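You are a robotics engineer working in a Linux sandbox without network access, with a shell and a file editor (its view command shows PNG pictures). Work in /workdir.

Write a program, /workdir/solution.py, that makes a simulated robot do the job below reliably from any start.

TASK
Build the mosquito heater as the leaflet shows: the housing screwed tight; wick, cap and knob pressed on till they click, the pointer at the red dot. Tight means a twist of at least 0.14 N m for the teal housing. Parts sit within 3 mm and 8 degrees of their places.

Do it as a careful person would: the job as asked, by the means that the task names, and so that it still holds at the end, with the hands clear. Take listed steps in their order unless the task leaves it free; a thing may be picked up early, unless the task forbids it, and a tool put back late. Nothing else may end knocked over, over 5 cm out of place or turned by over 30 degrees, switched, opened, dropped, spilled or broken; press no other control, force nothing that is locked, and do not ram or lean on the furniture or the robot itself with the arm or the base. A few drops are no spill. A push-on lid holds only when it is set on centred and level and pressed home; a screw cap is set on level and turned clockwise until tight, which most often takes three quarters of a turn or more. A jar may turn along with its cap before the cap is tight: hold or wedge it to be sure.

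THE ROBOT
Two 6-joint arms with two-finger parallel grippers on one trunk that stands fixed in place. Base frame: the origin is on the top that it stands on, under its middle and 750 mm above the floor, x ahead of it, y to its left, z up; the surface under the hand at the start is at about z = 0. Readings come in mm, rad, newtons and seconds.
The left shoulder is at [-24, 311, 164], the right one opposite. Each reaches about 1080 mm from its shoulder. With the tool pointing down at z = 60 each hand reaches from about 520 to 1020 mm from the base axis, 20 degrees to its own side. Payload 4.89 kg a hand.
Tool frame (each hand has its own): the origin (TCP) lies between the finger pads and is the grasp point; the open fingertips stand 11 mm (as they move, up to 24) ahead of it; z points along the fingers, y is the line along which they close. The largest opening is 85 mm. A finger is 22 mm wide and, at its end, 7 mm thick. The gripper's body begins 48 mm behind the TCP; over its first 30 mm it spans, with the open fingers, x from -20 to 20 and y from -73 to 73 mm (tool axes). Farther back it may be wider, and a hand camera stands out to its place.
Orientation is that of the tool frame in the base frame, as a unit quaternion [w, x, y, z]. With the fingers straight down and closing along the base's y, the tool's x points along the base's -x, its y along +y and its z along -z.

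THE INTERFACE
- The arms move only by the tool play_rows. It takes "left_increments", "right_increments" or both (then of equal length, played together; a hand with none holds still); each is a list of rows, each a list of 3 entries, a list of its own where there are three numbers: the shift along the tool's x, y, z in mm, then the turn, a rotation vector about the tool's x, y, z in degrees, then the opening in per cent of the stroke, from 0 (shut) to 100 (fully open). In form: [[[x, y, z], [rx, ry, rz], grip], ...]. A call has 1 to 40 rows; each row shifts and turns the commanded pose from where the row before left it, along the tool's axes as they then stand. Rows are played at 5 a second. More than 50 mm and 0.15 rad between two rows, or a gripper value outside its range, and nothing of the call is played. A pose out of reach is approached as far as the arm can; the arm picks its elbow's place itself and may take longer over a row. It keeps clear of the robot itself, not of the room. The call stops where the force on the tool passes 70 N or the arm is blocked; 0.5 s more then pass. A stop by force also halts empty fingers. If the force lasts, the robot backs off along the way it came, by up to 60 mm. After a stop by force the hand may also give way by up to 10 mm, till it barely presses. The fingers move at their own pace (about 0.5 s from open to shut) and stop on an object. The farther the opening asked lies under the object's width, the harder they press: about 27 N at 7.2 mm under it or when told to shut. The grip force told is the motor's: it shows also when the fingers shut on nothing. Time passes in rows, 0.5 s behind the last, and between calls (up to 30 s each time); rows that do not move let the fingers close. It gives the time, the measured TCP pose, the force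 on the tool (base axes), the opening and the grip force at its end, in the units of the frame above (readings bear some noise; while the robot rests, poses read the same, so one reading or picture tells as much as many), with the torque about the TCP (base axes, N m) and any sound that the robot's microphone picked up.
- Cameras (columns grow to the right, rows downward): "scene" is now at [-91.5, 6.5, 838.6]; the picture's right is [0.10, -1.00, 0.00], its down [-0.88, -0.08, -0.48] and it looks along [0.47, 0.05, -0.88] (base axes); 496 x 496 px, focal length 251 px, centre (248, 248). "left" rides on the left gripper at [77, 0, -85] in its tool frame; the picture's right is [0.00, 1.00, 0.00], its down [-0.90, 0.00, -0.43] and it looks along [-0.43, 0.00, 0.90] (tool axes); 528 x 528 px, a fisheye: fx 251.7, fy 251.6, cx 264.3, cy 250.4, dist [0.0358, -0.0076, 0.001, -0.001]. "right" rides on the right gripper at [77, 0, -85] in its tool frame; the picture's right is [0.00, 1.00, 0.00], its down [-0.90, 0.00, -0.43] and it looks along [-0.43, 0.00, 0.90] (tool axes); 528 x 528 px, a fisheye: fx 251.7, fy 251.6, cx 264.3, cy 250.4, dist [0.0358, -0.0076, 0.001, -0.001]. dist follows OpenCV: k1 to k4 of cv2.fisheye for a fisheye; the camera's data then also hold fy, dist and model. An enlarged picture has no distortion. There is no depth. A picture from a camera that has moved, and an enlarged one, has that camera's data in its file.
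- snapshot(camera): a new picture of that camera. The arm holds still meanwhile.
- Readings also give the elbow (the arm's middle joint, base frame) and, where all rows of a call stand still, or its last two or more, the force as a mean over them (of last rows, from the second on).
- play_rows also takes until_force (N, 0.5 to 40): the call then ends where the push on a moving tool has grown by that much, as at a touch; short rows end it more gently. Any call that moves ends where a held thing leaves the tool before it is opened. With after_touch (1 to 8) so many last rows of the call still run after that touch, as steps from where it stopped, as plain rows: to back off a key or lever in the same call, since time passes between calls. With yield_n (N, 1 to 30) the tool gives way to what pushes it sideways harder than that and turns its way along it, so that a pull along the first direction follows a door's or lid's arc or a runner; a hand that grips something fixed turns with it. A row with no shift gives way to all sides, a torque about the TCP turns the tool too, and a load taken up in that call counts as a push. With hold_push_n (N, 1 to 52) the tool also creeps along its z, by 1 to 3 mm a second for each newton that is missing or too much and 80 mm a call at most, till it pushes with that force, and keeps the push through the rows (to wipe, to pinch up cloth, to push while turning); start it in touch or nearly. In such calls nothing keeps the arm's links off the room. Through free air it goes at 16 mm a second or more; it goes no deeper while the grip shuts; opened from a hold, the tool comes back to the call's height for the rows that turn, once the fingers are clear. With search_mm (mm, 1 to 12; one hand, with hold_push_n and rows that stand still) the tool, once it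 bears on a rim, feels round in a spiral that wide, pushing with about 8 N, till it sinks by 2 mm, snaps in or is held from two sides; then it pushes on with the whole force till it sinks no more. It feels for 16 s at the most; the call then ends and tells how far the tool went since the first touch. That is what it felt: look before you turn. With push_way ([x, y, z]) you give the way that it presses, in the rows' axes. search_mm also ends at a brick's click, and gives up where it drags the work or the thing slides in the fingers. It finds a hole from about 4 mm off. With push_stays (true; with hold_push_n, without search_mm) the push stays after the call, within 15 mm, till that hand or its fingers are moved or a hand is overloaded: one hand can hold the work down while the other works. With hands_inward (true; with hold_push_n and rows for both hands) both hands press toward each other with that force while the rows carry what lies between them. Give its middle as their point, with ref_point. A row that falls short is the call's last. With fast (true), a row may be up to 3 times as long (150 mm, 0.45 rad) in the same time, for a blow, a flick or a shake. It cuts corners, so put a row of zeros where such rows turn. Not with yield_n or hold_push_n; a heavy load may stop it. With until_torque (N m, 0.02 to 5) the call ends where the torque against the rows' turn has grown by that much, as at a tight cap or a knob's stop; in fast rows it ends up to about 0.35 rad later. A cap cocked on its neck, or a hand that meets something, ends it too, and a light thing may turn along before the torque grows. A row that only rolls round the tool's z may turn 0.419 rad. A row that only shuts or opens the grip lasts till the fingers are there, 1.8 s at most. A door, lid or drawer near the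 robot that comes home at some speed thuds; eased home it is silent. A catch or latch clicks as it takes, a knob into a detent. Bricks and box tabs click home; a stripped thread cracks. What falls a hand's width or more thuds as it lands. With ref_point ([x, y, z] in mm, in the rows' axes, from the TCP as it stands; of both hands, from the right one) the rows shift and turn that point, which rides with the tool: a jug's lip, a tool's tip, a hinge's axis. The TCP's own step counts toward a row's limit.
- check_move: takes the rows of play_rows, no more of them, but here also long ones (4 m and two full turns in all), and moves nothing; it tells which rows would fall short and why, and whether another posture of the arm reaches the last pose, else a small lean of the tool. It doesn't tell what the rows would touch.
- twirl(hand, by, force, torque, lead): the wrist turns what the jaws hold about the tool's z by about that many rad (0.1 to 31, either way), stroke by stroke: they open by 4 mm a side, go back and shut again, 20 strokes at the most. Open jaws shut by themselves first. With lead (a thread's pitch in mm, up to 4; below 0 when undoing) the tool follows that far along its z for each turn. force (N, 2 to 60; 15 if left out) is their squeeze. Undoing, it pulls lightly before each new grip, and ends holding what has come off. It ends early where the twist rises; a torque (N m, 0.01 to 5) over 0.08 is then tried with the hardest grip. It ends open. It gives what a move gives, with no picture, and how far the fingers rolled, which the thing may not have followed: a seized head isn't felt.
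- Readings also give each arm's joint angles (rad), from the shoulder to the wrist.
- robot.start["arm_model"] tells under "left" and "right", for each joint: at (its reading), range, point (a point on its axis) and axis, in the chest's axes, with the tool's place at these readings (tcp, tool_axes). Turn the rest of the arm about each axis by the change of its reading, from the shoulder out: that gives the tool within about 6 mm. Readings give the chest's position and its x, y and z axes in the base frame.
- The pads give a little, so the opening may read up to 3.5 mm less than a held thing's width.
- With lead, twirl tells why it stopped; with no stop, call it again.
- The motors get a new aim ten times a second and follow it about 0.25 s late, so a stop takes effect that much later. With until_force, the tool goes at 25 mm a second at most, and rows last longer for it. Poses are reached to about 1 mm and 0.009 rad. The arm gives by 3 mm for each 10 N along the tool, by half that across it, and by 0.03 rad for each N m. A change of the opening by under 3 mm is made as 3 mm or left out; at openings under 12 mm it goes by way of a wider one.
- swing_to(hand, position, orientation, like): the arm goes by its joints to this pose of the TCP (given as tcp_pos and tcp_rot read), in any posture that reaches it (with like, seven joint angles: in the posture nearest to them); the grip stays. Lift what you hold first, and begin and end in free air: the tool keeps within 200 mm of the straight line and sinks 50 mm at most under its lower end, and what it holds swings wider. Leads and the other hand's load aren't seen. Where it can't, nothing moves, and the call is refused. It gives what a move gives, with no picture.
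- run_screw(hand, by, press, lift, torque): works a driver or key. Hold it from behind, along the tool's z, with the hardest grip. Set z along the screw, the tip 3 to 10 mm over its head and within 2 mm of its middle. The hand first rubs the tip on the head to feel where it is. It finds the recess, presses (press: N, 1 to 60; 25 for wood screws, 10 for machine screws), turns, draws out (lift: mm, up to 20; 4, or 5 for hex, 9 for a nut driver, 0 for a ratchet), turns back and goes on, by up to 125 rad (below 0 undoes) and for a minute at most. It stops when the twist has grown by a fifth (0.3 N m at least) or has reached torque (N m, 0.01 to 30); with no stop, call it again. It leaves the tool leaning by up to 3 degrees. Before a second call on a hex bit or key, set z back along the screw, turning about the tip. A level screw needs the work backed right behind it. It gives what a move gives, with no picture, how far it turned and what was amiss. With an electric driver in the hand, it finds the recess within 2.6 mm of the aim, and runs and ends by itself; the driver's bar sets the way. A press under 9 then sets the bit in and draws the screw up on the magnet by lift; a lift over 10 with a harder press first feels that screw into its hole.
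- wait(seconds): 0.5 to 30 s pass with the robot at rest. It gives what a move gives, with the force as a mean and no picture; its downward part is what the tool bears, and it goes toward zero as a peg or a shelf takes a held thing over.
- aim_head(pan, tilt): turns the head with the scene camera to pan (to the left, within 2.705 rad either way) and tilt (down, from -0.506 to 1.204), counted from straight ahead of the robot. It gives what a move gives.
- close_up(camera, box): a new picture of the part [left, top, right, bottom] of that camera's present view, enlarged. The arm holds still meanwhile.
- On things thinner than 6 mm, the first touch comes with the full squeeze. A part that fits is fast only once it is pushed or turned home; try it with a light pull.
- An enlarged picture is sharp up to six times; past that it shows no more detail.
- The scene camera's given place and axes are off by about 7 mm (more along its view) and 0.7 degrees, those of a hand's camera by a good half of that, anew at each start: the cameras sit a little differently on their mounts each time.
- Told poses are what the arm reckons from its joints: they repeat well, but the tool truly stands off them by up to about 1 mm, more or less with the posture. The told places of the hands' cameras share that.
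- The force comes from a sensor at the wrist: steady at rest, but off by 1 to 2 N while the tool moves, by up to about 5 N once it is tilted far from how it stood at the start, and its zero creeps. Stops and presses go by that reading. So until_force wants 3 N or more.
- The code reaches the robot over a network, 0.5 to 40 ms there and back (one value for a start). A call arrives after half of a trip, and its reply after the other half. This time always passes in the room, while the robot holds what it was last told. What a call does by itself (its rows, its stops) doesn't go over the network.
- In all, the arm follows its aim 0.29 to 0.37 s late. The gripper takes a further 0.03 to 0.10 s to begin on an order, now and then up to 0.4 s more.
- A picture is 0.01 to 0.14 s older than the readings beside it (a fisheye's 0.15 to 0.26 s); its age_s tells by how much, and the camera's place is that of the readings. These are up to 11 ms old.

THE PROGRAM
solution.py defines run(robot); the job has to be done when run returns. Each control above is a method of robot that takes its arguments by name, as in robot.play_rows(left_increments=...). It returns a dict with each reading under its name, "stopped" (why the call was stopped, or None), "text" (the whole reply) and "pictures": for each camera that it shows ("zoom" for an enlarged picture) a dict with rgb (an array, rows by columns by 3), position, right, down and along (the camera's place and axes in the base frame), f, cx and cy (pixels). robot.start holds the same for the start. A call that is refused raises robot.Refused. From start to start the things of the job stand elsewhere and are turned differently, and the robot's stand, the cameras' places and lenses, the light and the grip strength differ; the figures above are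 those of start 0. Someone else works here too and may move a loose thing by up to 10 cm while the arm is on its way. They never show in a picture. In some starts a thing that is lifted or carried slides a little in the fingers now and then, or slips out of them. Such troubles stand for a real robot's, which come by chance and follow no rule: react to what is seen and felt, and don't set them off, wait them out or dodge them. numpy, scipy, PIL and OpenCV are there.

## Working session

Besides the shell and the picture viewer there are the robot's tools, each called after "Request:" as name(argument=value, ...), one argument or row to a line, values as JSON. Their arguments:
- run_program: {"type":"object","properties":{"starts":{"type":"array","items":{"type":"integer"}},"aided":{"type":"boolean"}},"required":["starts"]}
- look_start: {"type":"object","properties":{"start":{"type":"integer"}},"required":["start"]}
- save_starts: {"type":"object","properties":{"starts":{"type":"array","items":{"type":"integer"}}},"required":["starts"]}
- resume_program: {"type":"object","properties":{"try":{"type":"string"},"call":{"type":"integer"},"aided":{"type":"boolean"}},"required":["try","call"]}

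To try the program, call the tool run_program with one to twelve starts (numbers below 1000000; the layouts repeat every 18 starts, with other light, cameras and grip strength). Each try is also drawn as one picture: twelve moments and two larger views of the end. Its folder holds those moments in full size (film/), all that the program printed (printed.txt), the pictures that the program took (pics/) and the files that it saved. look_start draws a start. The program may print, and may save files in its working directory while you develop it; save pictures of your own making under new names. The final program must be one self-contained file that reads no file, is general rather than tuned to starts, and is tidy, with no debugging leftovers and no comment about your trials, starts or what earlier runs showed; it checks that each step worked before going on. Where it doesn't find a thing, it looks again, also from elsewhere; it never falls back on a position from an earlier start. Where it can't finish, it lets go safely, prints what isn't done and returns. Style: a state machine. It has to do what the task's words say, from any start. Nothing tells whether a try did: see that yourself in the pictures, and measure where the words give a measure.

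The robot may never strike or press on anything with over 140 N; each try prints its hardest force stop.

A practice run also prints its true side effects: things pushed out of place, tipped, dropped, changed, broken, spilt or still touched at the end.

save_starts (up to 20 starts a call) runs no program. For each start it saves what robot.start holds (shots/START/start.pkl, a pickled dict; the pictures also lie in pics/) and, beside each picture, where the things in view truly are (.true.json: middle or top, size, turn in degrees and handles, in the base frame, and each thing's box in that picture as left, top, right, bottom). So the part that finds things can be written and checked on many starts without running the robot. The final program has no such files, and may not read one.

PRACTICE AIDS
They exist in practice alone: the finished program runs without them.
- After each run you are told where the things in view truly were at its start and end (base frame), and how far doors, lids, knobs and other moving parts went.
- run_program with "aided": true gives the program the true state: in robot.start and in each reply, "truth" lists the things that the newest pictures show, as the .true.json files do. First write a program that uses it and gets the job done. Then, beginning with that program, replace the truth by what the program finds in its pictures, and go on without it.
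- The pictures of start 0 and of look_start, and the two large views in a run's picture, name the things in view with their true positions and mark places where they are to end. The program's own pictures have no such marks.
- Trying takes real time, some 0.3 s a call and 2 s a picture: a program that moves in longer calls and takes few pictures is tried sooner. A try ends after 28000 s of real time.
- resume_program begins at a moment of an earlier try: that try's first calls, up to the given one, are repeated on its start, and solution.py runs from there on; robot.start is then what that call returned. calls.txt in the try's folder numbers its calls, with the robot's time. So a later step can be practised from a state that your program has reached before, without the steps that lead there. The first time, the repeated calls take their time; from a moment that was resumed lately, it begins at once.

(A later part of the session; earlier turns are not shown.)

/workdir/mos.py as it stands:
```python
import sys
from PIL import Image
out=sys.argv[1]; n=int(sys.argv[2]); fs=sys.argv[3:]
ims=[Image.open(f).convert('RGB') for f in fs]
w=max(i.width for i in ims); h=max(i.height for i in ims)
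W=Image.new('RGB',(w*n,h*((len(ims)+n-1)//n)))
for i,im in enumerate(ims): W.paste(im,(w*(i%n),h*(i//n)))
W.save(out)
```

View /workdir/pics/m.png

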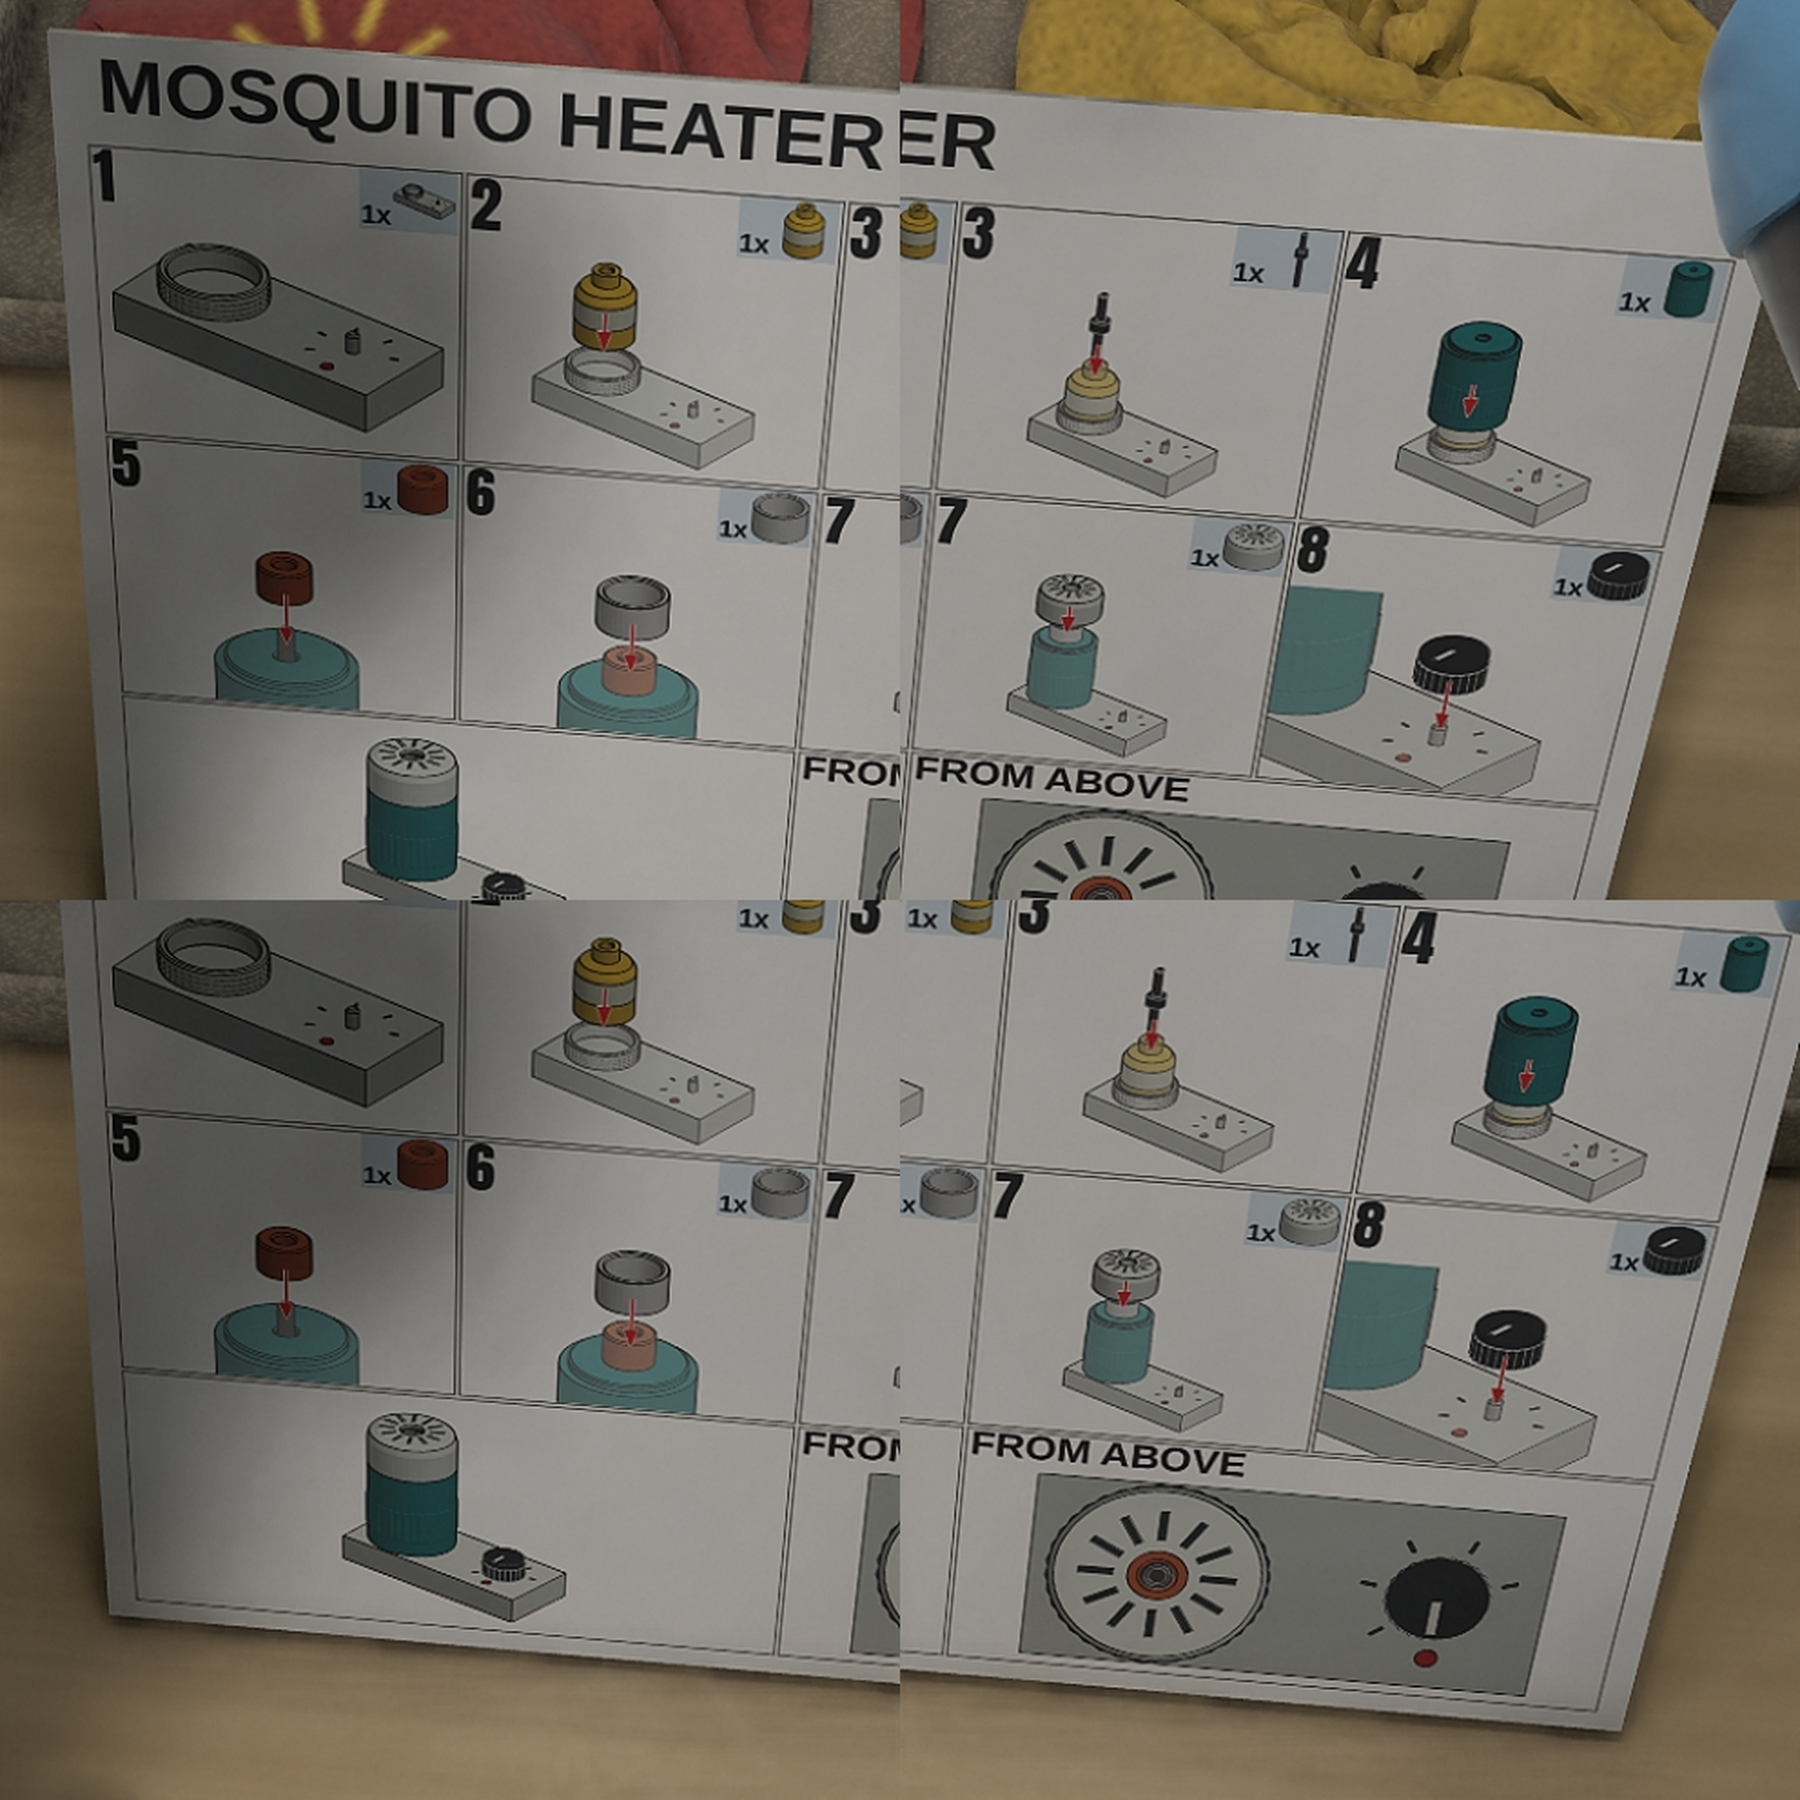

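View /workdir/pics/m2.png

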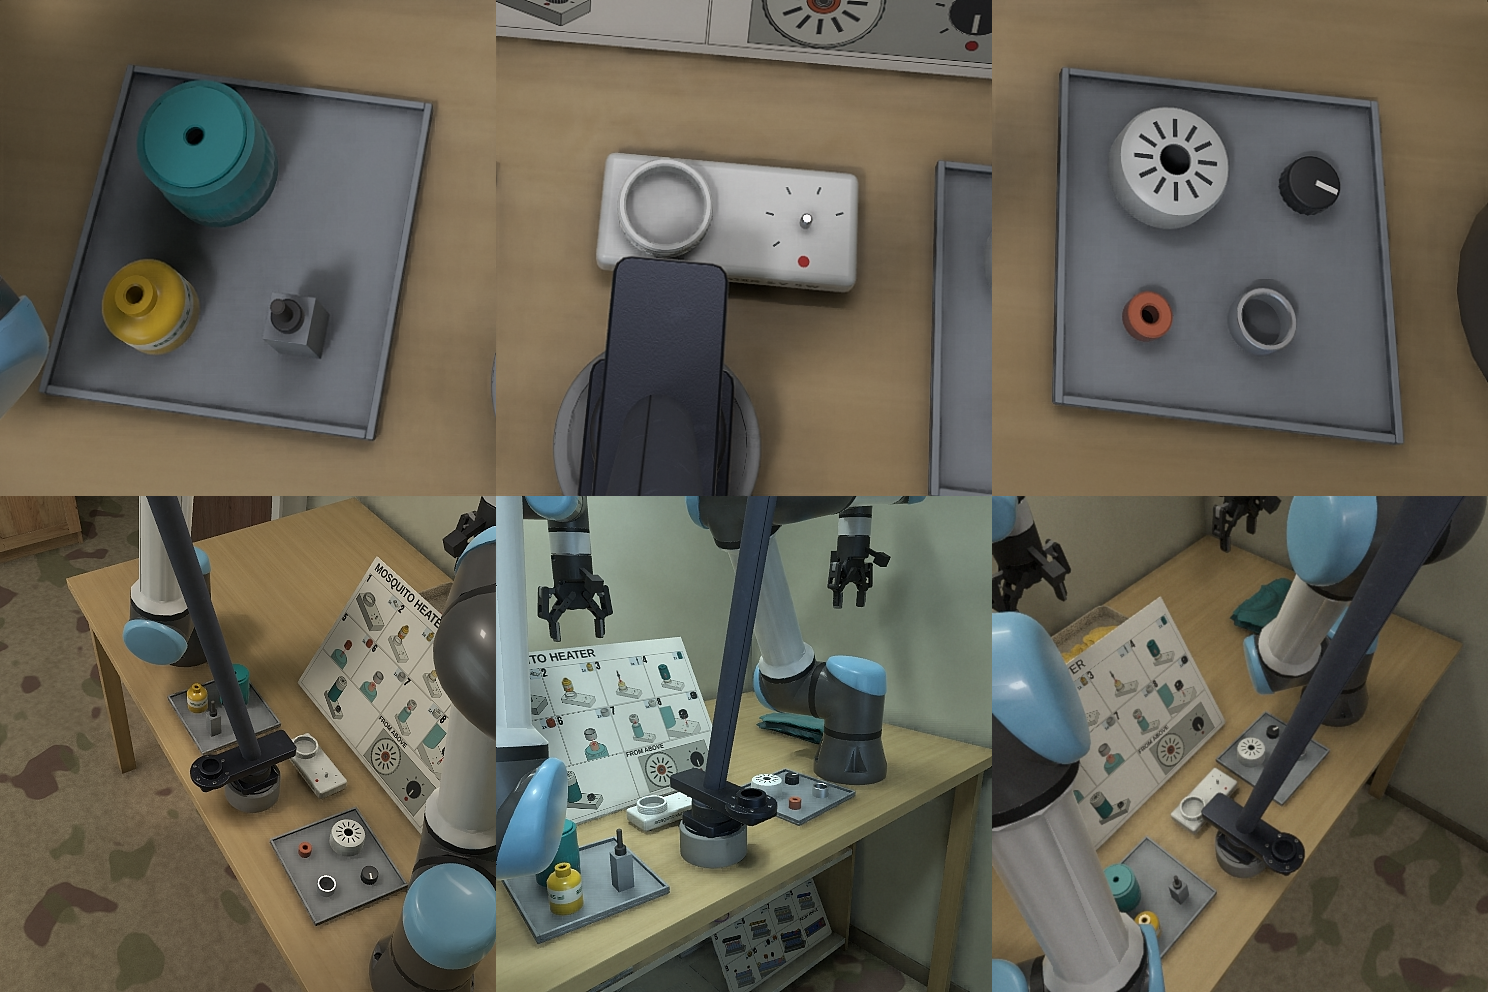

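View /workdir/runs/002_start0/film.png

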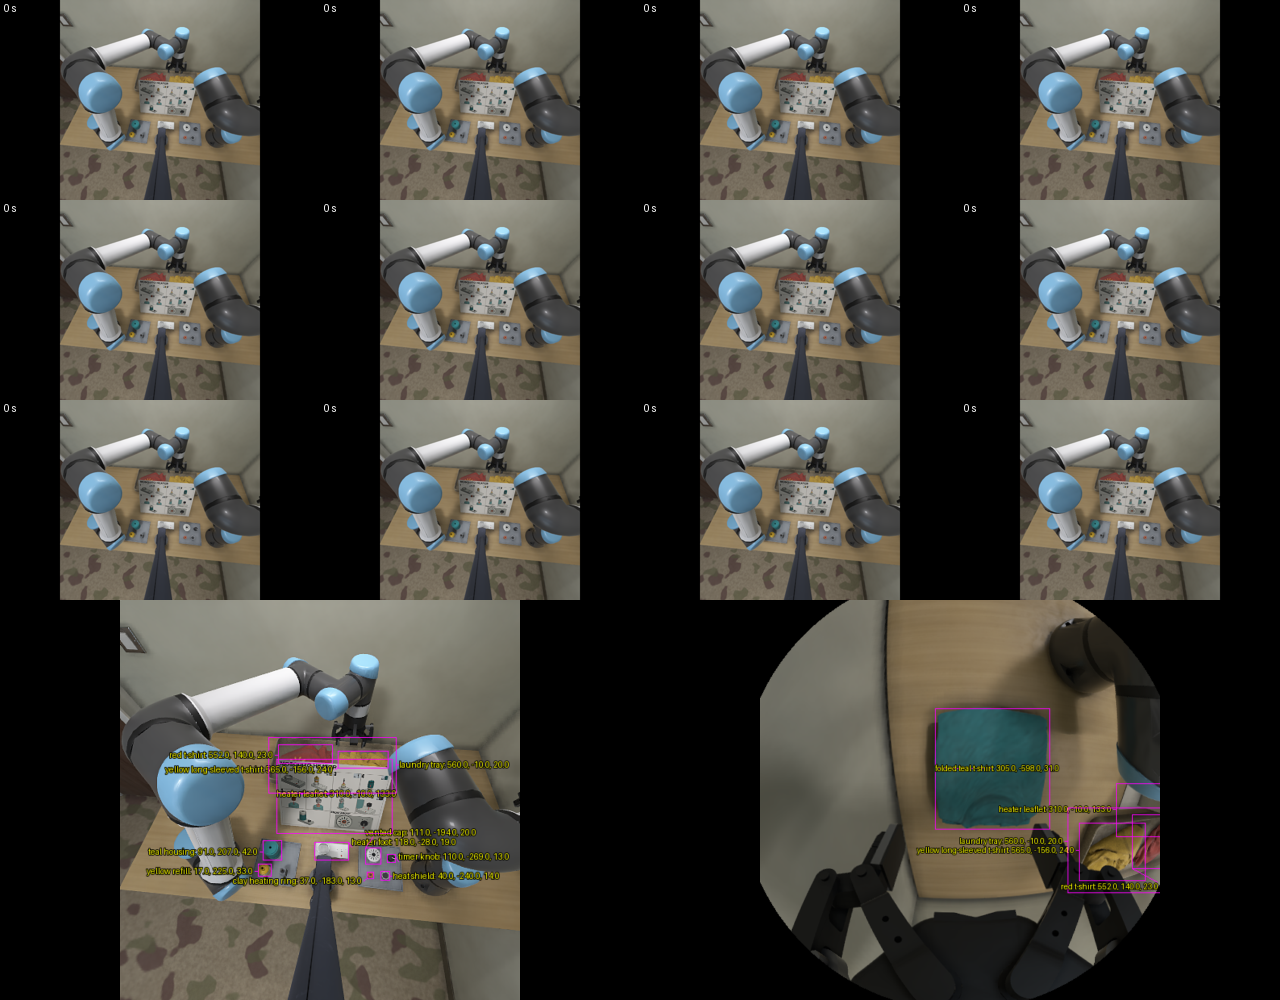

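```bash
cd /workdir; python3 - <<'E'
import json,glob
seen={}
for f in sorted(glob.glob('shots/*/pics/*.true.json')):
    for t in json.load(open(f))['things']:
        if t['name'] not in seen: seen[t['name']]=t; 
        if t.get('tilt',0)>0: print(f,t['name'],t['tilt'])
for n,t in seen.items():
    if 'shirt' not in n: print(t)
E
cat runs/002_start0/calls.txt
```

```text
{'name': 'heater foot', 'centre': [118.0, -28.0, 19.0], 'size': [136.0, 60.0, 37.0], 'yaw': -90.0, 'tilt': 0, 'foot_top_z': [0.0, 37.0], 'box': [232, -43, 346, -20]}
{'name': 'yellow refill', 'centre': [17.0, 225.0, 33.0], 'size': [40.0, 40.0, 56.0], 'yaw': -92.0, 'tilt': 0, 'foot_top_z': [5.0, 61.0]}
{'name': 'clay heating ring', 'centre': [37.0, -183.0, 13.0], 'size': [22.0, 22.0, 16.0], 'yaw': -91.0, 'tilt': 0, 'foot_top_z': [5.0, 21.0]}
{'name': 'heat shield', 'centre': [40.0, -240.0, 14.0], 'size': [30.0, 30.0, 18.0], 'yaw': -176.0, 'tilt': 0, 'foot_top_z': [5.0, 23.0]}
{'name': 'teal housing', 'centre': [91.0, 207.0, 42.0], 'size': [58.0, 58.0, 74.0], 'yaw': -92.0, 'tilt': 0, 'foot_top_z': [5.0, 80.0], 'box': [427, -14, 449, -1]}
{'name': 'vented cap', 'centre': [111.0, -194.0, 20.0], 'size': [58.0, 58.0, 30.0], 'yaw': -91.0, 'tilt': 0, 'foot_top_z': [5.0, 35.0], 'box': [138, -38, 188, -13]}
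{'name': 'timer knob', 'centre': [110.0, -269.0, 13.0], 'size': [28.0, 28.0, 16.0], 'yaw': -21.0, 'tilt': 0, 'foot_top_z': [5.0, 21.0], 'box': [108, -24, 129, -11]}
{'name': 'heater leaflet', 'centre': [310.0, -10.0, 133.0], 'size': [420.0, 193.0, 265.0], 'yaw': -90.0, 'tilt': 0, 'foot_top_z': [0.0, 265.0], 'box': [-27, 85, 556, 193]}
{'name': 'laundry tray', 'centre': [560.0, -10.0, 20.0], 'size': [620.0, 275.0, 40.0], 'yaw': -90.0, 'tilt': 0, 'foot_top_z': [0.0, 40.0], 'box': [86, 172, 486, 322]}
{'name': 'heater parts tray', 'centre': [75.0, -199.0, 6.0], 'size': [170.0, 170.0, 11.0], 'yaw': -93.0, 'tilt': 0, 'foot_top_z': [0.0, 11.0]}
{'name': 'wick', 'centre': [4.0, 153.0, 48.0], 'size': [15.0, 15.0, 80.0], 'yaw': -96.0, 'tilt': 0, 'foot_top_z': [8.0, 88.0]}
1 0.1 s close_up
2 0.1 s close_up
3 0.1 s close_up
4 0.1 s close_up
5 0.1 s close_up
6 0.1 s close_up
7 0.1 s close_up
```

```bash
cd /workdir; cat > solution.py <<'E'
import numpy as np
def run(robot):
    p=robot.start['pictures']['scene']
    def proj(P):
        d=np.array(P)-p['position']; z=d@p['along']
        return p['cx']+p['f']*(d@p['right'])/z,p['cy']+p['f']*(d@p['down'])/z,p['f']/z
    for P,s in (([30,0,70],150),([120,-10,20],80),([50,190,40],110),([50,-210,10],110)):
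        u,v,k=proj(P)
        h=s*k
        u=min(max(u,h),496-h);v=min(max(v,h),496-h)
        r=robot.close_up(camera='scene',box=[int(u-h),int(v-h),int(u+h),int(v+h)])
E
```

```text
(no output)
```

Request:
run_program(
  starts=[7,15],
)

```text
start 7: the program ran to its end; ended at 0 s after 4 calls; force stops 0; side effects: none; picture: runs/003_start7/film.png
truly, at the start (base frame, mm): heater foot middle [125.0, -9.0, 19.0], turned -89.0 degrees; yellow refill middle [0.0, 232.0, 33.0], turned -90.0 degrees; clay heating ring middle [16.0, -158.0, 13.0], turned -94.0 degrees; heat shield middle [11.0, -233.0, 14.0], turned -94.0 degrees; wick middle [0.0, 157.0, 48.0], turned -90.0 degrees; teal housing middle [75.0, 217.0, 42.0], turned -90.0 degrees; vented cap middle [91.0, -173.0, 20.0], turned -94.0 degrees; timer knob middle [86.0, -248.0, 13.0], turned -24.0 degrees; folded teal t-shirt middle [305.0, -598.0, 31.0], turned -89.0 degrees; heater leaflet middle [310.0, -10.0, 133.0], turned -90.0 degrees; folded teal t-shirt middle [314.0, -593.0, 10.0], turned -91.0 degrees; laundry tray middle [560.0, -10.0, 20.0], turned -90.0 degrees; yellow long-sleeved t-shirt middle [565.0, -156.0, 24.0], its own corners (two of the hem, then the upper outer ends) [[627.0, -116.0, 9.0], [631.0, -156.0, 6.0], [601.0, -235.0, 8.0], [488.0, -148.0, 6.0]], the middle of its top edge [589.0, -238.0, 6.0], 18% lying open; red t-shirt middle [552.0, 140.0, 23.0], its own corners (two of the hem, then the upper outer ends) [[636.0, 108.0, 7.0], [553.0, 95.0, 26.0], [521.0, 188.0, 6.0], [629.0, 24.0, 6.0]], the middle of its top edge [461.0, 146.0, 8.0], 25% lying open
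truly, at the end (base frame, mm): heater foot middle [125.0, -9.0, 19.0], turned -89.0 degrees; yellow refill middle [0.0, 232.0, 33.0], turned -90.0 degrees; clay heating ring middle [16.0, -158.0, 13.0], turned -94.0 degrees; heat shield middle [11.0, -233.0, 14.0], turned -94.0 degrees; wick middle [0.0, 157.0, 48.0], turned -90.0 degrees; teal housing middle [75.0, 217.0, 42.0], turned -90.0 degrees; vented cap middle [91.0, -173.0, 20.0], turned -94.0 degrees; timer knob middle [86.0, -248.0, 13.0], turned -24.0 degrees; folded teal t-shirt middle [305.0, -598.0, 31.0], turned -89.0 degrees; heater leaflet middle [310.0, -10.0, 133.0], turned -90.0 degrees; folded teal t-shirt middle [314.0, -593.0, 10.0], turned -91.0 degrees; laundry tray middle [560.0, -10.0, 20.0], turned -90.0 degrees; yellow long-sleeved t-shirt middle [565.0, -156.0, 24.0], its own corners (two of the hem, then the upper outer ends) [[627.0, -116.0, 9.0], [631.0, -156.0, 6.0], [601.0, -235.0, 8.0], [488.0, -148.0, 6.0]], the middle of its top edge [589.0, -238.0, 6.0], 18% lying open; red t-shirt middle [552.0, 140.0, 23.0], its own corners (two of the hem, then the upper outer ends) [[636.0, 108.0, 7.0], [553.0, 95.0, 26.0], [521.0, 188.0, 6.0], [629.0, 24.0, 6.0]], the middle of its top edge [461.0, 146.0, 8.0], 25% lying open

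start 15: the program ran to its end; ended at 0 s after 4 calls; force stops 0; side effects: none; picture: runs/003_start15/film.png
truly, at the start (base frame, mm): heater foot middle [142.0, -22.0, 19.0], turned -91.0 degrees; yellow refill middle [12.0, 227.0, 33.0], turned -96.0 degrees; clay heating ring middle [13.0, -197.0, 13.0], turned -87.0 degrees; heat shield middle [18.0, -272.0, 14.0], turned -87.0 degrees; wick middle [4.0, 153.0, 48.0], turned -96.0 degrees; teal housing middle [85.0, 204.0, 42.0], turned -96.0 degrees; vented cap middle [89.0, -203.0, 20.0], turned -87.0 degrees; timer knob middle [93.0, -278.0, 13.0], turned -17.0 degrees; heater leaflet middle [310.0, -10.0, 133.0], turned -90.0 degrees; laundry tray middle [560.0, -10.0, 20.0], turned -90.0 degrees; yellow long-sleeved t-shirt middle [565.0, -156.0, 24.0], its own corners (two of the hem, then the upper outer ends) [[627.0, -116.0, 9.0], [631.0, -156.0, 6.0], [601.0, -235.0, 8.0], [488.0, -148.0, 6.0]], the middle of its top edge [589.0, -238.0, 6.0], 18% lying open; folded teal t-shirt middle [305.0, -598.0, 31.0], turned -89.0 degrees; folded teal t-shirt middle [314.0, -593.0, 10.0], turned -91.0 degrees; red t-shirt middle [552.0, 140.0, 23.0], its own corners (two of the hem, then the upper outer ends) [[636.0, 108.0, 7.0], [553.0, 95.0, 26.0], [521.0, 188.0, 6.0], [629.0, 24.0, 6.0]], the middle of its top edge [461.0, 146.0, 8.0], 25% lying open
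truly, at the end (base frame, mm): heater foot middle [142.0, -22.0, 19.0], turned -91.0 degrees; yellow refill middle [12.0, 227.0, 33.0], turned -96.0 degrees; clay heating ring middle [13.0, -197.0, 13.0], turned -87.0 degrees; heat shield middle [18.0, -272.0, 14.0], turned -87.0 degrees; wick middle [4.0, 153.0, 48.0], turned -96.0 degrees; teal housing middle [85.0, 204.0, 42.0], turned -96.0 degrees; vented cap middle [89.0, -203.0, 20.0], turned -87.0 degrees; timer knob middle [93.0, -278.0, 13.0], turned -17.0 degrees; heater leaflet middle [310.0, -10.0, 133.0], turned -90.0 degrees; laundry tray middle [560.0, -10.0, 20.0], turned -90.0 degrees; yellow long-sleeved t-shirt middle [565.0, -156.0, 24.0], its own corners (two of the hem, then the upper outer ends) [[627.0, -116.0, 9.0], [631.0, -156.0, 6.0], [601.0, -235.0, 8.0], [488.0, -148.0, 6.0]], the middle of its top edge [589.0, -238.0, 6.0], 18% lying open; folded teal t-shirt middle [305.0, -598.0, 31.0], turned -89.0 degrees; folded teal t-shirt middle [314.0, -593.0, 10.0], turned -91.0 degrees; red t-shirt middle [552.0, 140.0, 23.0], its own corners (two of the hem, then the upper outer ends) [[636.0, 108.0, 7.0], [553.0, 95.0, 26.0], [521.0, 188.0, 6.0], [629.0, 24.0, 6.0]], the middle of its top edge [461.0, 146.0, 8.0], 25% lying open
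```

```bash
cd /workdir; python3 mos.py pics/m.png 4 runs/*_start7/pics/*zoom.png runs/*_start15/pics/*zoom.png
```

```text
(no output)
```

View /workdir/pics/m.png

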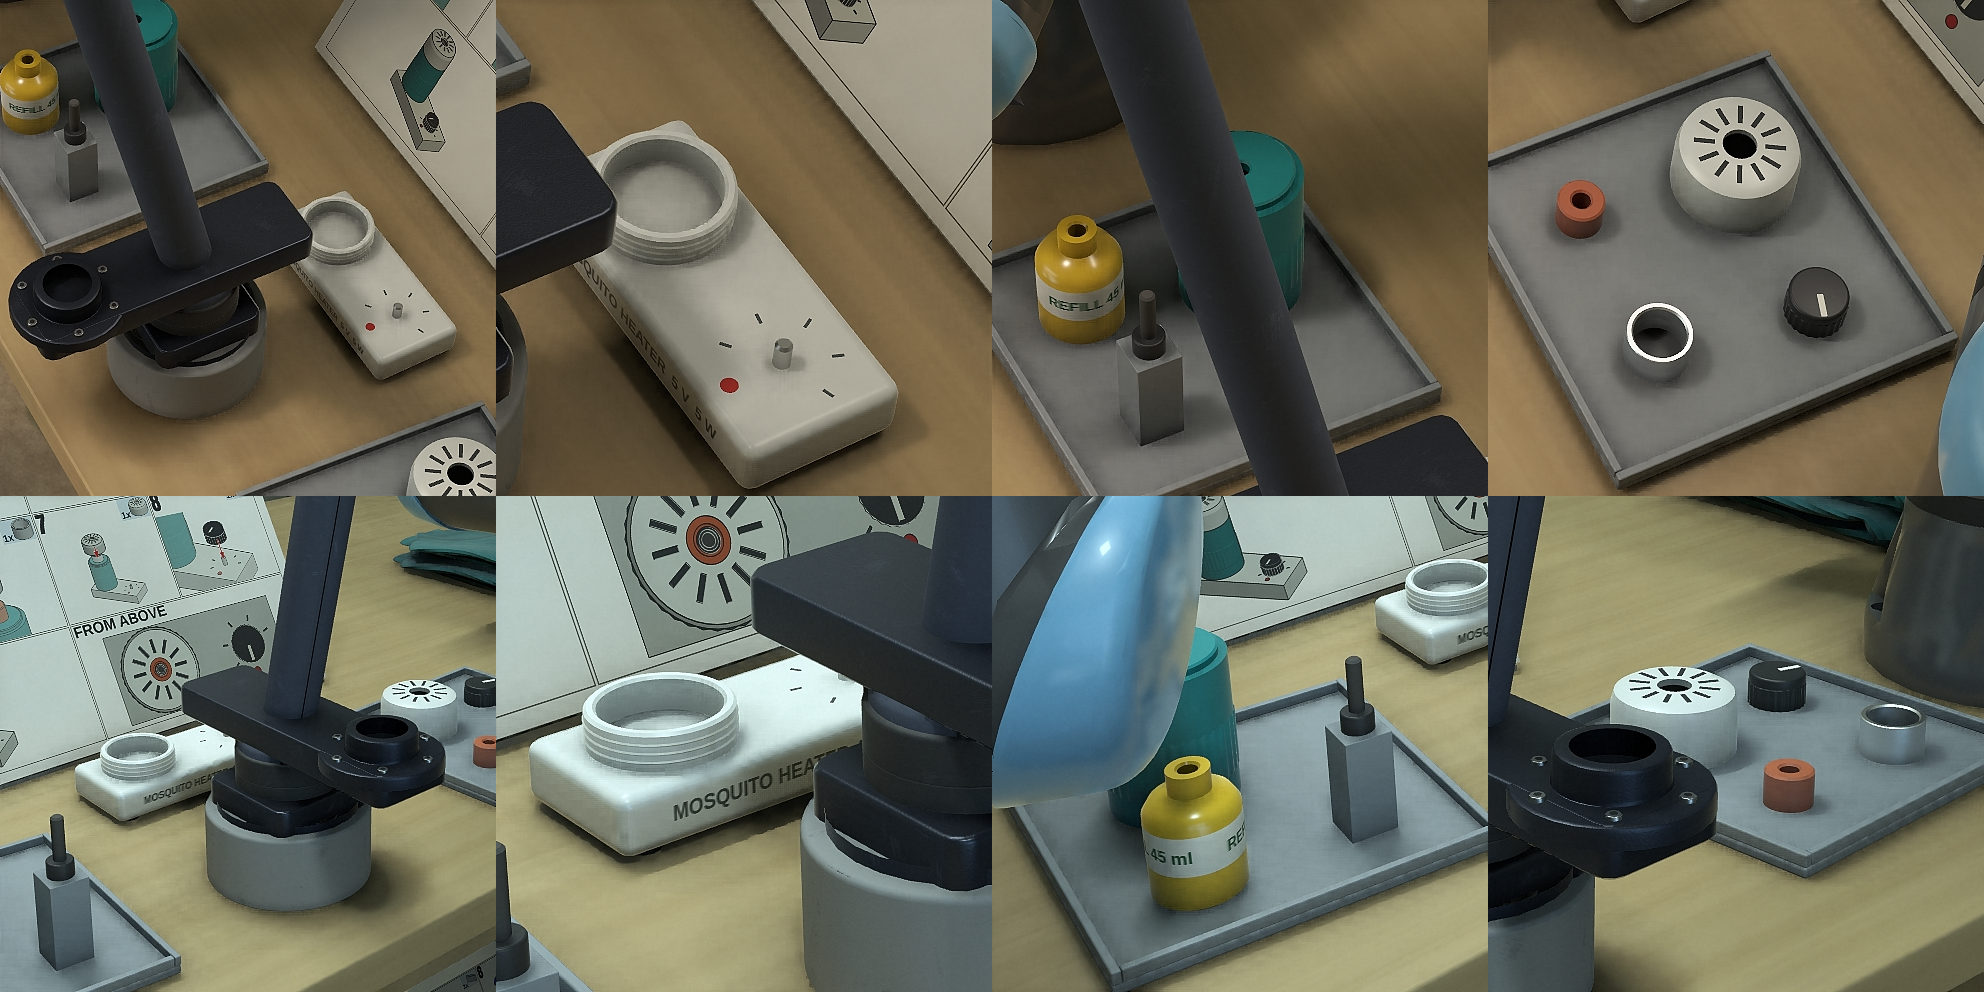

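```bash
cd /workdir; cat > dev.py <<'E'
import json,numpy as np,glob,pickle
from PIL import Image
np.set_printoptions(precision=2,suppress=True,linewidth=160)
def load(f):
    p=json.load(open(f.replace('.png','.json')))
    for k in ('position','right','down','along'): p[k]=np.array(p[k])
    p['rgb']=np.array(Image.open(f).convert('RGB')); return p
def ray(p,u,v):
    d=p['along']+p['right']*(u-p['cx'])/p['f']+p['down']*(v-p['cy'])/p.get('fy',p['f']); return d/np.linalg.norm(d)
def tri(obs):
    A=np.zeros((3,3));b=np.zeros(3)
    for p,u,v in obs:
        d=ray(p,u,v);M=np.eye(3)-np.outer(d,d);A+=M;b+=M@p['position']
    return np.linalg.solve(A,b)
def hit(p,u,v,z,ax=2):
    d=ray(p,u,v);return p['position']+d*(z-p['position'][ax])/d[ax]
E
python3 - <<'E'
from dev import *
a=load('runs/003_start7/pics/001_zoom.png');b=load('runs/003_start15/pics/001_zoom.png');c=load('runs/002_start0/pics/006_zoom.png')
print(tri([(a,279,180),(b,181,186),(c,119,256)]),tri([(a,314,238),(b,240,173),(c,234,265)]))
print('mast',hit(a,187,257,0,1),hit(a,78,0,0,1),hit(b,292,210,0,1),hit(b,321,0,0,1))
print('mast edges',hit(a,211,252,0,1),hit(a,107,0,0,1),hit(b,265,210,0,1),hit(b,292,0,0,1))
s=load('shots/7/pics/000_scene.png');print(hit(s,132,0,0,1),hit(s,150,0,0,1))
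s=load('shots/15/pics/000_scene.png');print(hit(s,265,0,0,1))
print('leaflet',hit(a,315,47,0), hit(s,186,142,-220,1))
print('rear',hit(a,70,290,0,1),hit(a,8,300,0,1))
w=load('runs/003_start15/pics/003_zoom.png')
for v in (164,212,232,236):print(hit(w,362,v,153,1))
d=pickle.load(open('shots/0/start.pkl','rb'))
for h in ('left','right'):
    P=np.array(d['arm_model'][h]['point']+[d['arm_model'][h]['tcp']]);ax=np.array(d['arm_model'][h]['axis'][1])
    D=np.diff(P,axis=0); print(D@ax, np.linalg.norm(D-np.outer(D@ax,ax),axis=1))
E
```

```text
[ 69.95  25.43 101.36] [ 70.16 -23.65  97.25]
mast [-13.43   0.    87.94] [-75.12   0.   323.79] [-10.89  -0.   108.07] [-37.92   0.   237.16]
mast edges [ 2.8   0.   83.22] [-59.5   0.  316.8] [ 13.77   0.   100.47] [-14.22   0.   232.89]
[-158.5     0.    603.29] [-138.97    0.    597.97]
[-97.3   -0.   474.03]
leaflet [191.62 188.25   0.  ] [ 344.69 -220.    258.77]
rear [-89.59   0.   102.23] [-127.67    0.    116.1 ]
[ -6.17 153.    90.35]
[ -2.74 153.    65.95]
[ -1.28 153.    55.56]
[ -0.98 153.    53.47]
[-137.99    0.    131.01   -0.01 -127.01   -0.09   -0.06] [  0.01   0.   425.03 392.     0.01 141.4  142.1 ]
[ 137.97    0.   -131.     -0.02  127.01    0.01    0.05] [  0.03   0.   425.05 392.02   0.01 141.41 142.1 ]
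```

```bash
cd /workdir; cat > lib0.py <<'E'
import numpy as np, pickle
from scipy.spatial.transform import Rotation as Rot
np.set_printoptions(precision=2,suppress=True,linewidth=160)
SIDE={'left':1,'right':-1}
def down(psi):
    c,s=np.cos(np.radians(psi)),np.sin(np.radians(psi))
    return np.array([[c,s,0],[s,-c,0],[0,0,-1.]])
class Arm:
    def __init__(s,robot,hand,st):
        s.robot,s.hand,s.st=robot,hand,st; s.side=SIDE[hand]; s.base=np.array([60.,420*s.side]); s.grip=min(100,st['r'][hand+'_grip_width']/.85)
        if st['r'][hand+'_finger_force']>3: s.grip=0
    def rd(s,k): return np.array(s.st['r'][s.hand+'_'+k])
    @property
    def pos(s): return s.rd('tcp_pos')
    @property
    def R(s): return Rot.from_quat(np.roll(s.rd('tcp_rot'),-1)).as_matrix()
    @property
    def psi(s):
        q=np.degrees(s.rd('joint angles')); a=s.side*(180-q[0]+q[6]); b=np.degrees(np.arctan2(s.R[1,0],s.R[0,0]))
        return a+(b-a+180)%360-180
    def rows(s,poses):
        p,R=s.pos,s.R; out=[]
        for P,Q in poses:
            out.append([(R.T@(P-p)).tolist(),np.degrees(Rot.from_matrix(R.T@Q).as_rotvec()).tolist(),float(s.grip)]); p,R=P,Q
        return out
    def play(s,rows,v=False,**kw):
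        for i in range(0,len(rows),40):
            r=s.robot.play_rows(**{s.hand+'_increments':rows[i:i+40]},**kw); s.st['r']=r
            if r['stopped']: break
        s.show(v); return r
    def show(s,v=False):
        r=s.st['r']
        extra=[l for l in r['text'].split('\n') if not l.startswith(('left_','right_','chest','head','clock','truth'))]
        print(s.hand[0],'t%.1f'%r['clock'],s.pos,'%.1f'%s.psi,'F',s.rd('ft_force'),'T',r[s.hand+'_ft_torque'],'w',s.rd('grip_width'),s.rd('finger_force'),r['stopped'],extra)
        if v: print(r['text'],list(r),list(r['pictures']))
    def path(s,P,psi=None,step=30):
        P=np.array(P,float);p=s.pos;a=s.psi;psi=a if psi is None else psi
        n=int(max(np.linalg.norm(P-p)/step,abs(psi-a)/8))+1
        return [(p+(P-p)*t,down(a+(psi-a)*t)) for t in np.arange(1,n+1)/n]
    def go(s,P,psi=None,step=30,**kw): return s.play(s.rows(s.path(P,psi,step)),**kw)
    def rel(s,d,step=30,**kw):
        d=np.array(d,float);n=int(np.linalg.norm(d)/step)+1
        return s.play([[(s.R.T@d/n).tolist(),[0,0,0],float(s.grip)]]*n,**kw)
    def still(s,n,**kw): return s.play([[[0,0,0],[0,0,0],float(s.grip)]]*n,**kw)
    def setgrip(s,mm,n=3): s.grip=mm/.85; return s.still(n)
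    def polar(s,P):
        d=P[:2]-s.base; L=np.sqrt(d@d-134**2); return np.array([np.arctan2(d[1],d[0])+s.side*np.arctan2(134,L),L,P[2]])
    def cart(s,w):
        c,n=np.cos(w[0]),np.sin(w[0]); return np.r_[s.base+w[1]*np.array([c,n])+s.side*134*np.array([n,-c]),w[2]]
    def arc(s,P,psi):
        a,b=s.polar(s.pos),s.polar(np.array(P,float));y=s.psi
        n=int(max(np.linalg.norm((b-a)*[max(a[1],b[1]),1,1])/40,abs(psi-y)/8,abs(b[0]-a[0])/.12))+1
        return s.play(s.rows([(s.cart(a+(b-a)*t),down(y+(psi-y)*t)) for t in np.arange(1,n+1)/n]))
    def park(s):
        p=s.pos
        if p[2]<320: s.go([p[0],p[1],320])
        s.arc([-50,300*s.side,620],s.side*45)
    def snap(s): return s.robot.snapshot(camera=s.hand)
    def zoom(s,box): return s.robot.close_up(camera=s.hand,box=box)
def arms(robot):
    st={'r':robot.start}; return Arm(robot,'left',st),Arm(robot,'right',st)
E
cat > main.py <<'E'
def run(robot):
    L,R=arms(robot)
    L.still(1,v=True)
    L.park()
    p=R.pos;R.go([p[0],p[1],340])
    R.arc([150,0,320],0)
    R.go([150,0,180],0); r=R.snap(); print(r['text'],list(r))
    for P,a in (([98,0,45],0),([98,0,85],45),([98,0,85],90),([98,-25,40],-45),([98,-25,40],-90),([98,0,85],-180)):
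        print(P,a,robot.check_move(right_increments=R.rows(R.path(P,a)))['text'])
    R.go([130,200,180],0); R.go([80,200,180],0); R.snap()
    for P,a in (([0,130,70],0),([0,130,70],-45),([0,130,70],45),([57,265,40],0),([57,265,40],45),([57,265,40],-45),([57,265,40],-90),([-20,110,20],0)):
        print(P,a,robot.check_move(right_increments=R.rows(R.path(P,a)))['text'])
    robot.snapshot(camera='scene')
    R.go([130,200,180],0);R.go([150,0,320],0);R.park()
    L.arc([150,0,320],0)
    L.go([150,0,180],0);L.snap()
    L.go([130,-200,180],0);L.go([80,-200,180],0);L.snap()
    for P,a in (([0,-150,20],0),([0,-150,20],-45),([0,-150,20],45),([92,-283,20],0),([92,-283,20],45),([92,-283,20],-45),([92,-283,20],90),([92,-283,20],135)):
        print(P,a,robot.check_move(left_increments=L.rows(L.path(P,a)))['text'])
    robot.snapshot(camera='scene')
E
cat lib0.py main.py > solution.py
```

```text
(no output)
```

Request:
run_program(
  starts=[0],
)

```text
start 0: the program ran to its end; ended at 35 s after 44 calls; force stops 0; side effects: none; picture: runs/004_start0/film.png
truly, at the start (base frame, mm): heater foot middle [118.0, -28.0, 19.0], turned -90.0 degrees; yellow refill middle [17.0, 225.0, 33.0], turned -92.0 degrees; clay heating ring middle [37.0, -183.0, 13.0], turned -91.0 degrees; heat shield middle [40.0, -240.0, 14.0], turned -176.0 degrees; teal housing middle [91.0, 207.0, 42.0], turned -92.0 degrees; vented cap middle [111.0, -194.0, 20.0], turned -91.0 degrees; timer knob middle [110.0, -269.0, 13.0], turned -21.0 degrees; folded teal t-shirt middle [305.0, -598.0, 31.0], turned -89.0 degrees; heater leaflet middle [310.0, -10.0, 133.0], turned -90.0 degrees; folded teal t-shirt middle [314.0, -593.0, 10.0], turned -91.0 degrees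; yellow long-sleeved t-shirt middle [565.0, -156.0, 24.0], its own corners (two of the hem, then the upper outer ends) [[627.0, -116.0, 9.0], [631.0, -156.0, 6.0], [601.0, -235.0, 8.0], [488.0, -148.0, 6.0]], the middle of its top edge [589.0, -238.0, 6.0], 18% lying open; laundry tray middle [560.0, -10.0, 20.0], turned -90.0 degrees; red t-shirt middle [552.0, 140.0, 23.0], its own corners (two of the hem, then the upper outer ends) [[636.0, 108.0, 7.0], [553.0, 95.0, 26.0], [521.0, 188.0, 6.0], [629.0, 24.0, 6.0]], the middle of its top edge [461.0, 146.0, 8.0], 25% lying open
truly, at the end (base frame, mm): heater foot middle [118.0, -28.0, 19.0], turned -90.0 degrees; yellow refill middle [17.0, 225.0, 33.0], turned -92.0 degrees; clay heating ring middle [37.0, -183.0, 13.0], turned -91.0 degrees; heat shield middle [40.0, -240.0, 14.0], turned -176.0 degrees; wick middle [14.0, 150.0, 48.0], turned -92.0 degrees; teal housing middle [91.0, 207.0, 42.0], turned -92.0 degrees; vented cap middle [111.0, -194.0, 20.0], turned -91.0 degrees; timer knob middle [110.0, -269.0, 13.0], turned -21.0 degrees; heater parts tray middle [76.0, -223.0, 6.0], turned -91.0 degrees; heater leaflet middle [310.0, -10.0, 133.0], turned -90.0 degrees; refill tray middle [56.0, 188.0, 27.0], turned -92.0 degrees
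 85.3 0.1 None ["right joints allow a turn about the tool's z of: [5.061, -0.873]"]
r t23.1 [150.6   0.1 319.5] 0.2 F [-0.3  0.6  0.2] T [-0.08, -0.04, 0.01] w 85.3 0.0 None ["right joints allow a turn about the tool's z of: [5.061, -0.873]"]
r t26.4 [ -51.1 -299.2  619.7] -45.1 F [0.  0.2 0.3] T [-0.03, -0.02, 0.0] w 85.3 0.1 None ["right joints allow a turn about the tool's z of: [4.014, -2.094]"]
l t29.6 [150.5   0.4 321.4] 0.1 F [0.4 0.  0.1] T [-0.01, 0.08, 0.0] w 85.3 0.0 None ["left joints allow a turn about the tool's z of: [0.873, -5.061]"]
l t31.3 [150.1  -1.3 179.8] -0.1 F [0.4 0.2 0.3] T [-0.03, 0.06, 0.02] w 85.3 0.0 None ["left joints allow a turn about the tool's z of: [0.873, -5.061]"]
l t33.4 [ 130.5 -199.7  179.2] -0.1 F [ 0.3 -0.3 -0.2] T [0.04, 0.06, 0.01] w 85.3 0.1 None ["left joints allow a turn about the tool's z of: [1.047, -4.887]"]
l t34.5 [  79.9 -200.5  180.7] 0.5 F [ 0.2 -0.4  0.2] T [0.08, 0.03, 0.0] w 85.3 0.1 None ["left joints allow a turn about the tool's z of: [1.222, -4.887]"]
[0, -150, 20] 0 left hand would fall short: row 6, 7 (row 6: the arm would meet the robot's body; short by 18.0 mm and 0.0 rad; no clear posture reaches the last pose from here; it does with the tool turned by [0.262, 0.0, 0.0] rad about the base axes)
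[0, -150, 20] -45 left hand would fall short: row 6, 7 (row 6: the arm would meet the robot's body; short by 18.0 mm and 0.07 rad; no clear posture reaches the last pose from here; it does with the tool turned by [0.192, -0.192, 0.0] rad about the base axes)
[0, -150, 20] 45 left hand would fall short: row 6, 7 (row 6: the arm would meet the robot's body; short by 18.0 mm and 0.07 rad; another posture of the arm reaches the last pose)
[92, -283, 20] 0 left hand would fall short: row 6, 7 (row 6: the arm would meet the robot's body; short by 6.0 mm and 0.0 rad; no clear posture reaches the last pose from here)
[92, -283, 20] 45 every row is in reach
[92, -283, 20] -45 left hand would fall short: row 6, 7 (row 6: the arm would meet the robot's body; short by 6.0 mm and 0.035 rad; no clear posture reaches the last pose from here; it does with the tool turned by [-0.524, 0.0, 0.0] rad about the base axes)
[92, -283, 20] 90 every row is in reach
[92, -283, 20] 135 left hand would fall short: row 16, 17 (row 16: the arm would meet the robot's body; short by 11.0 mm and 0.14 rad; no clear posture reaches the last pose from here; it does with the tool turned by [-0.367, 0.367, 0.0] rad about the base axes)
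```

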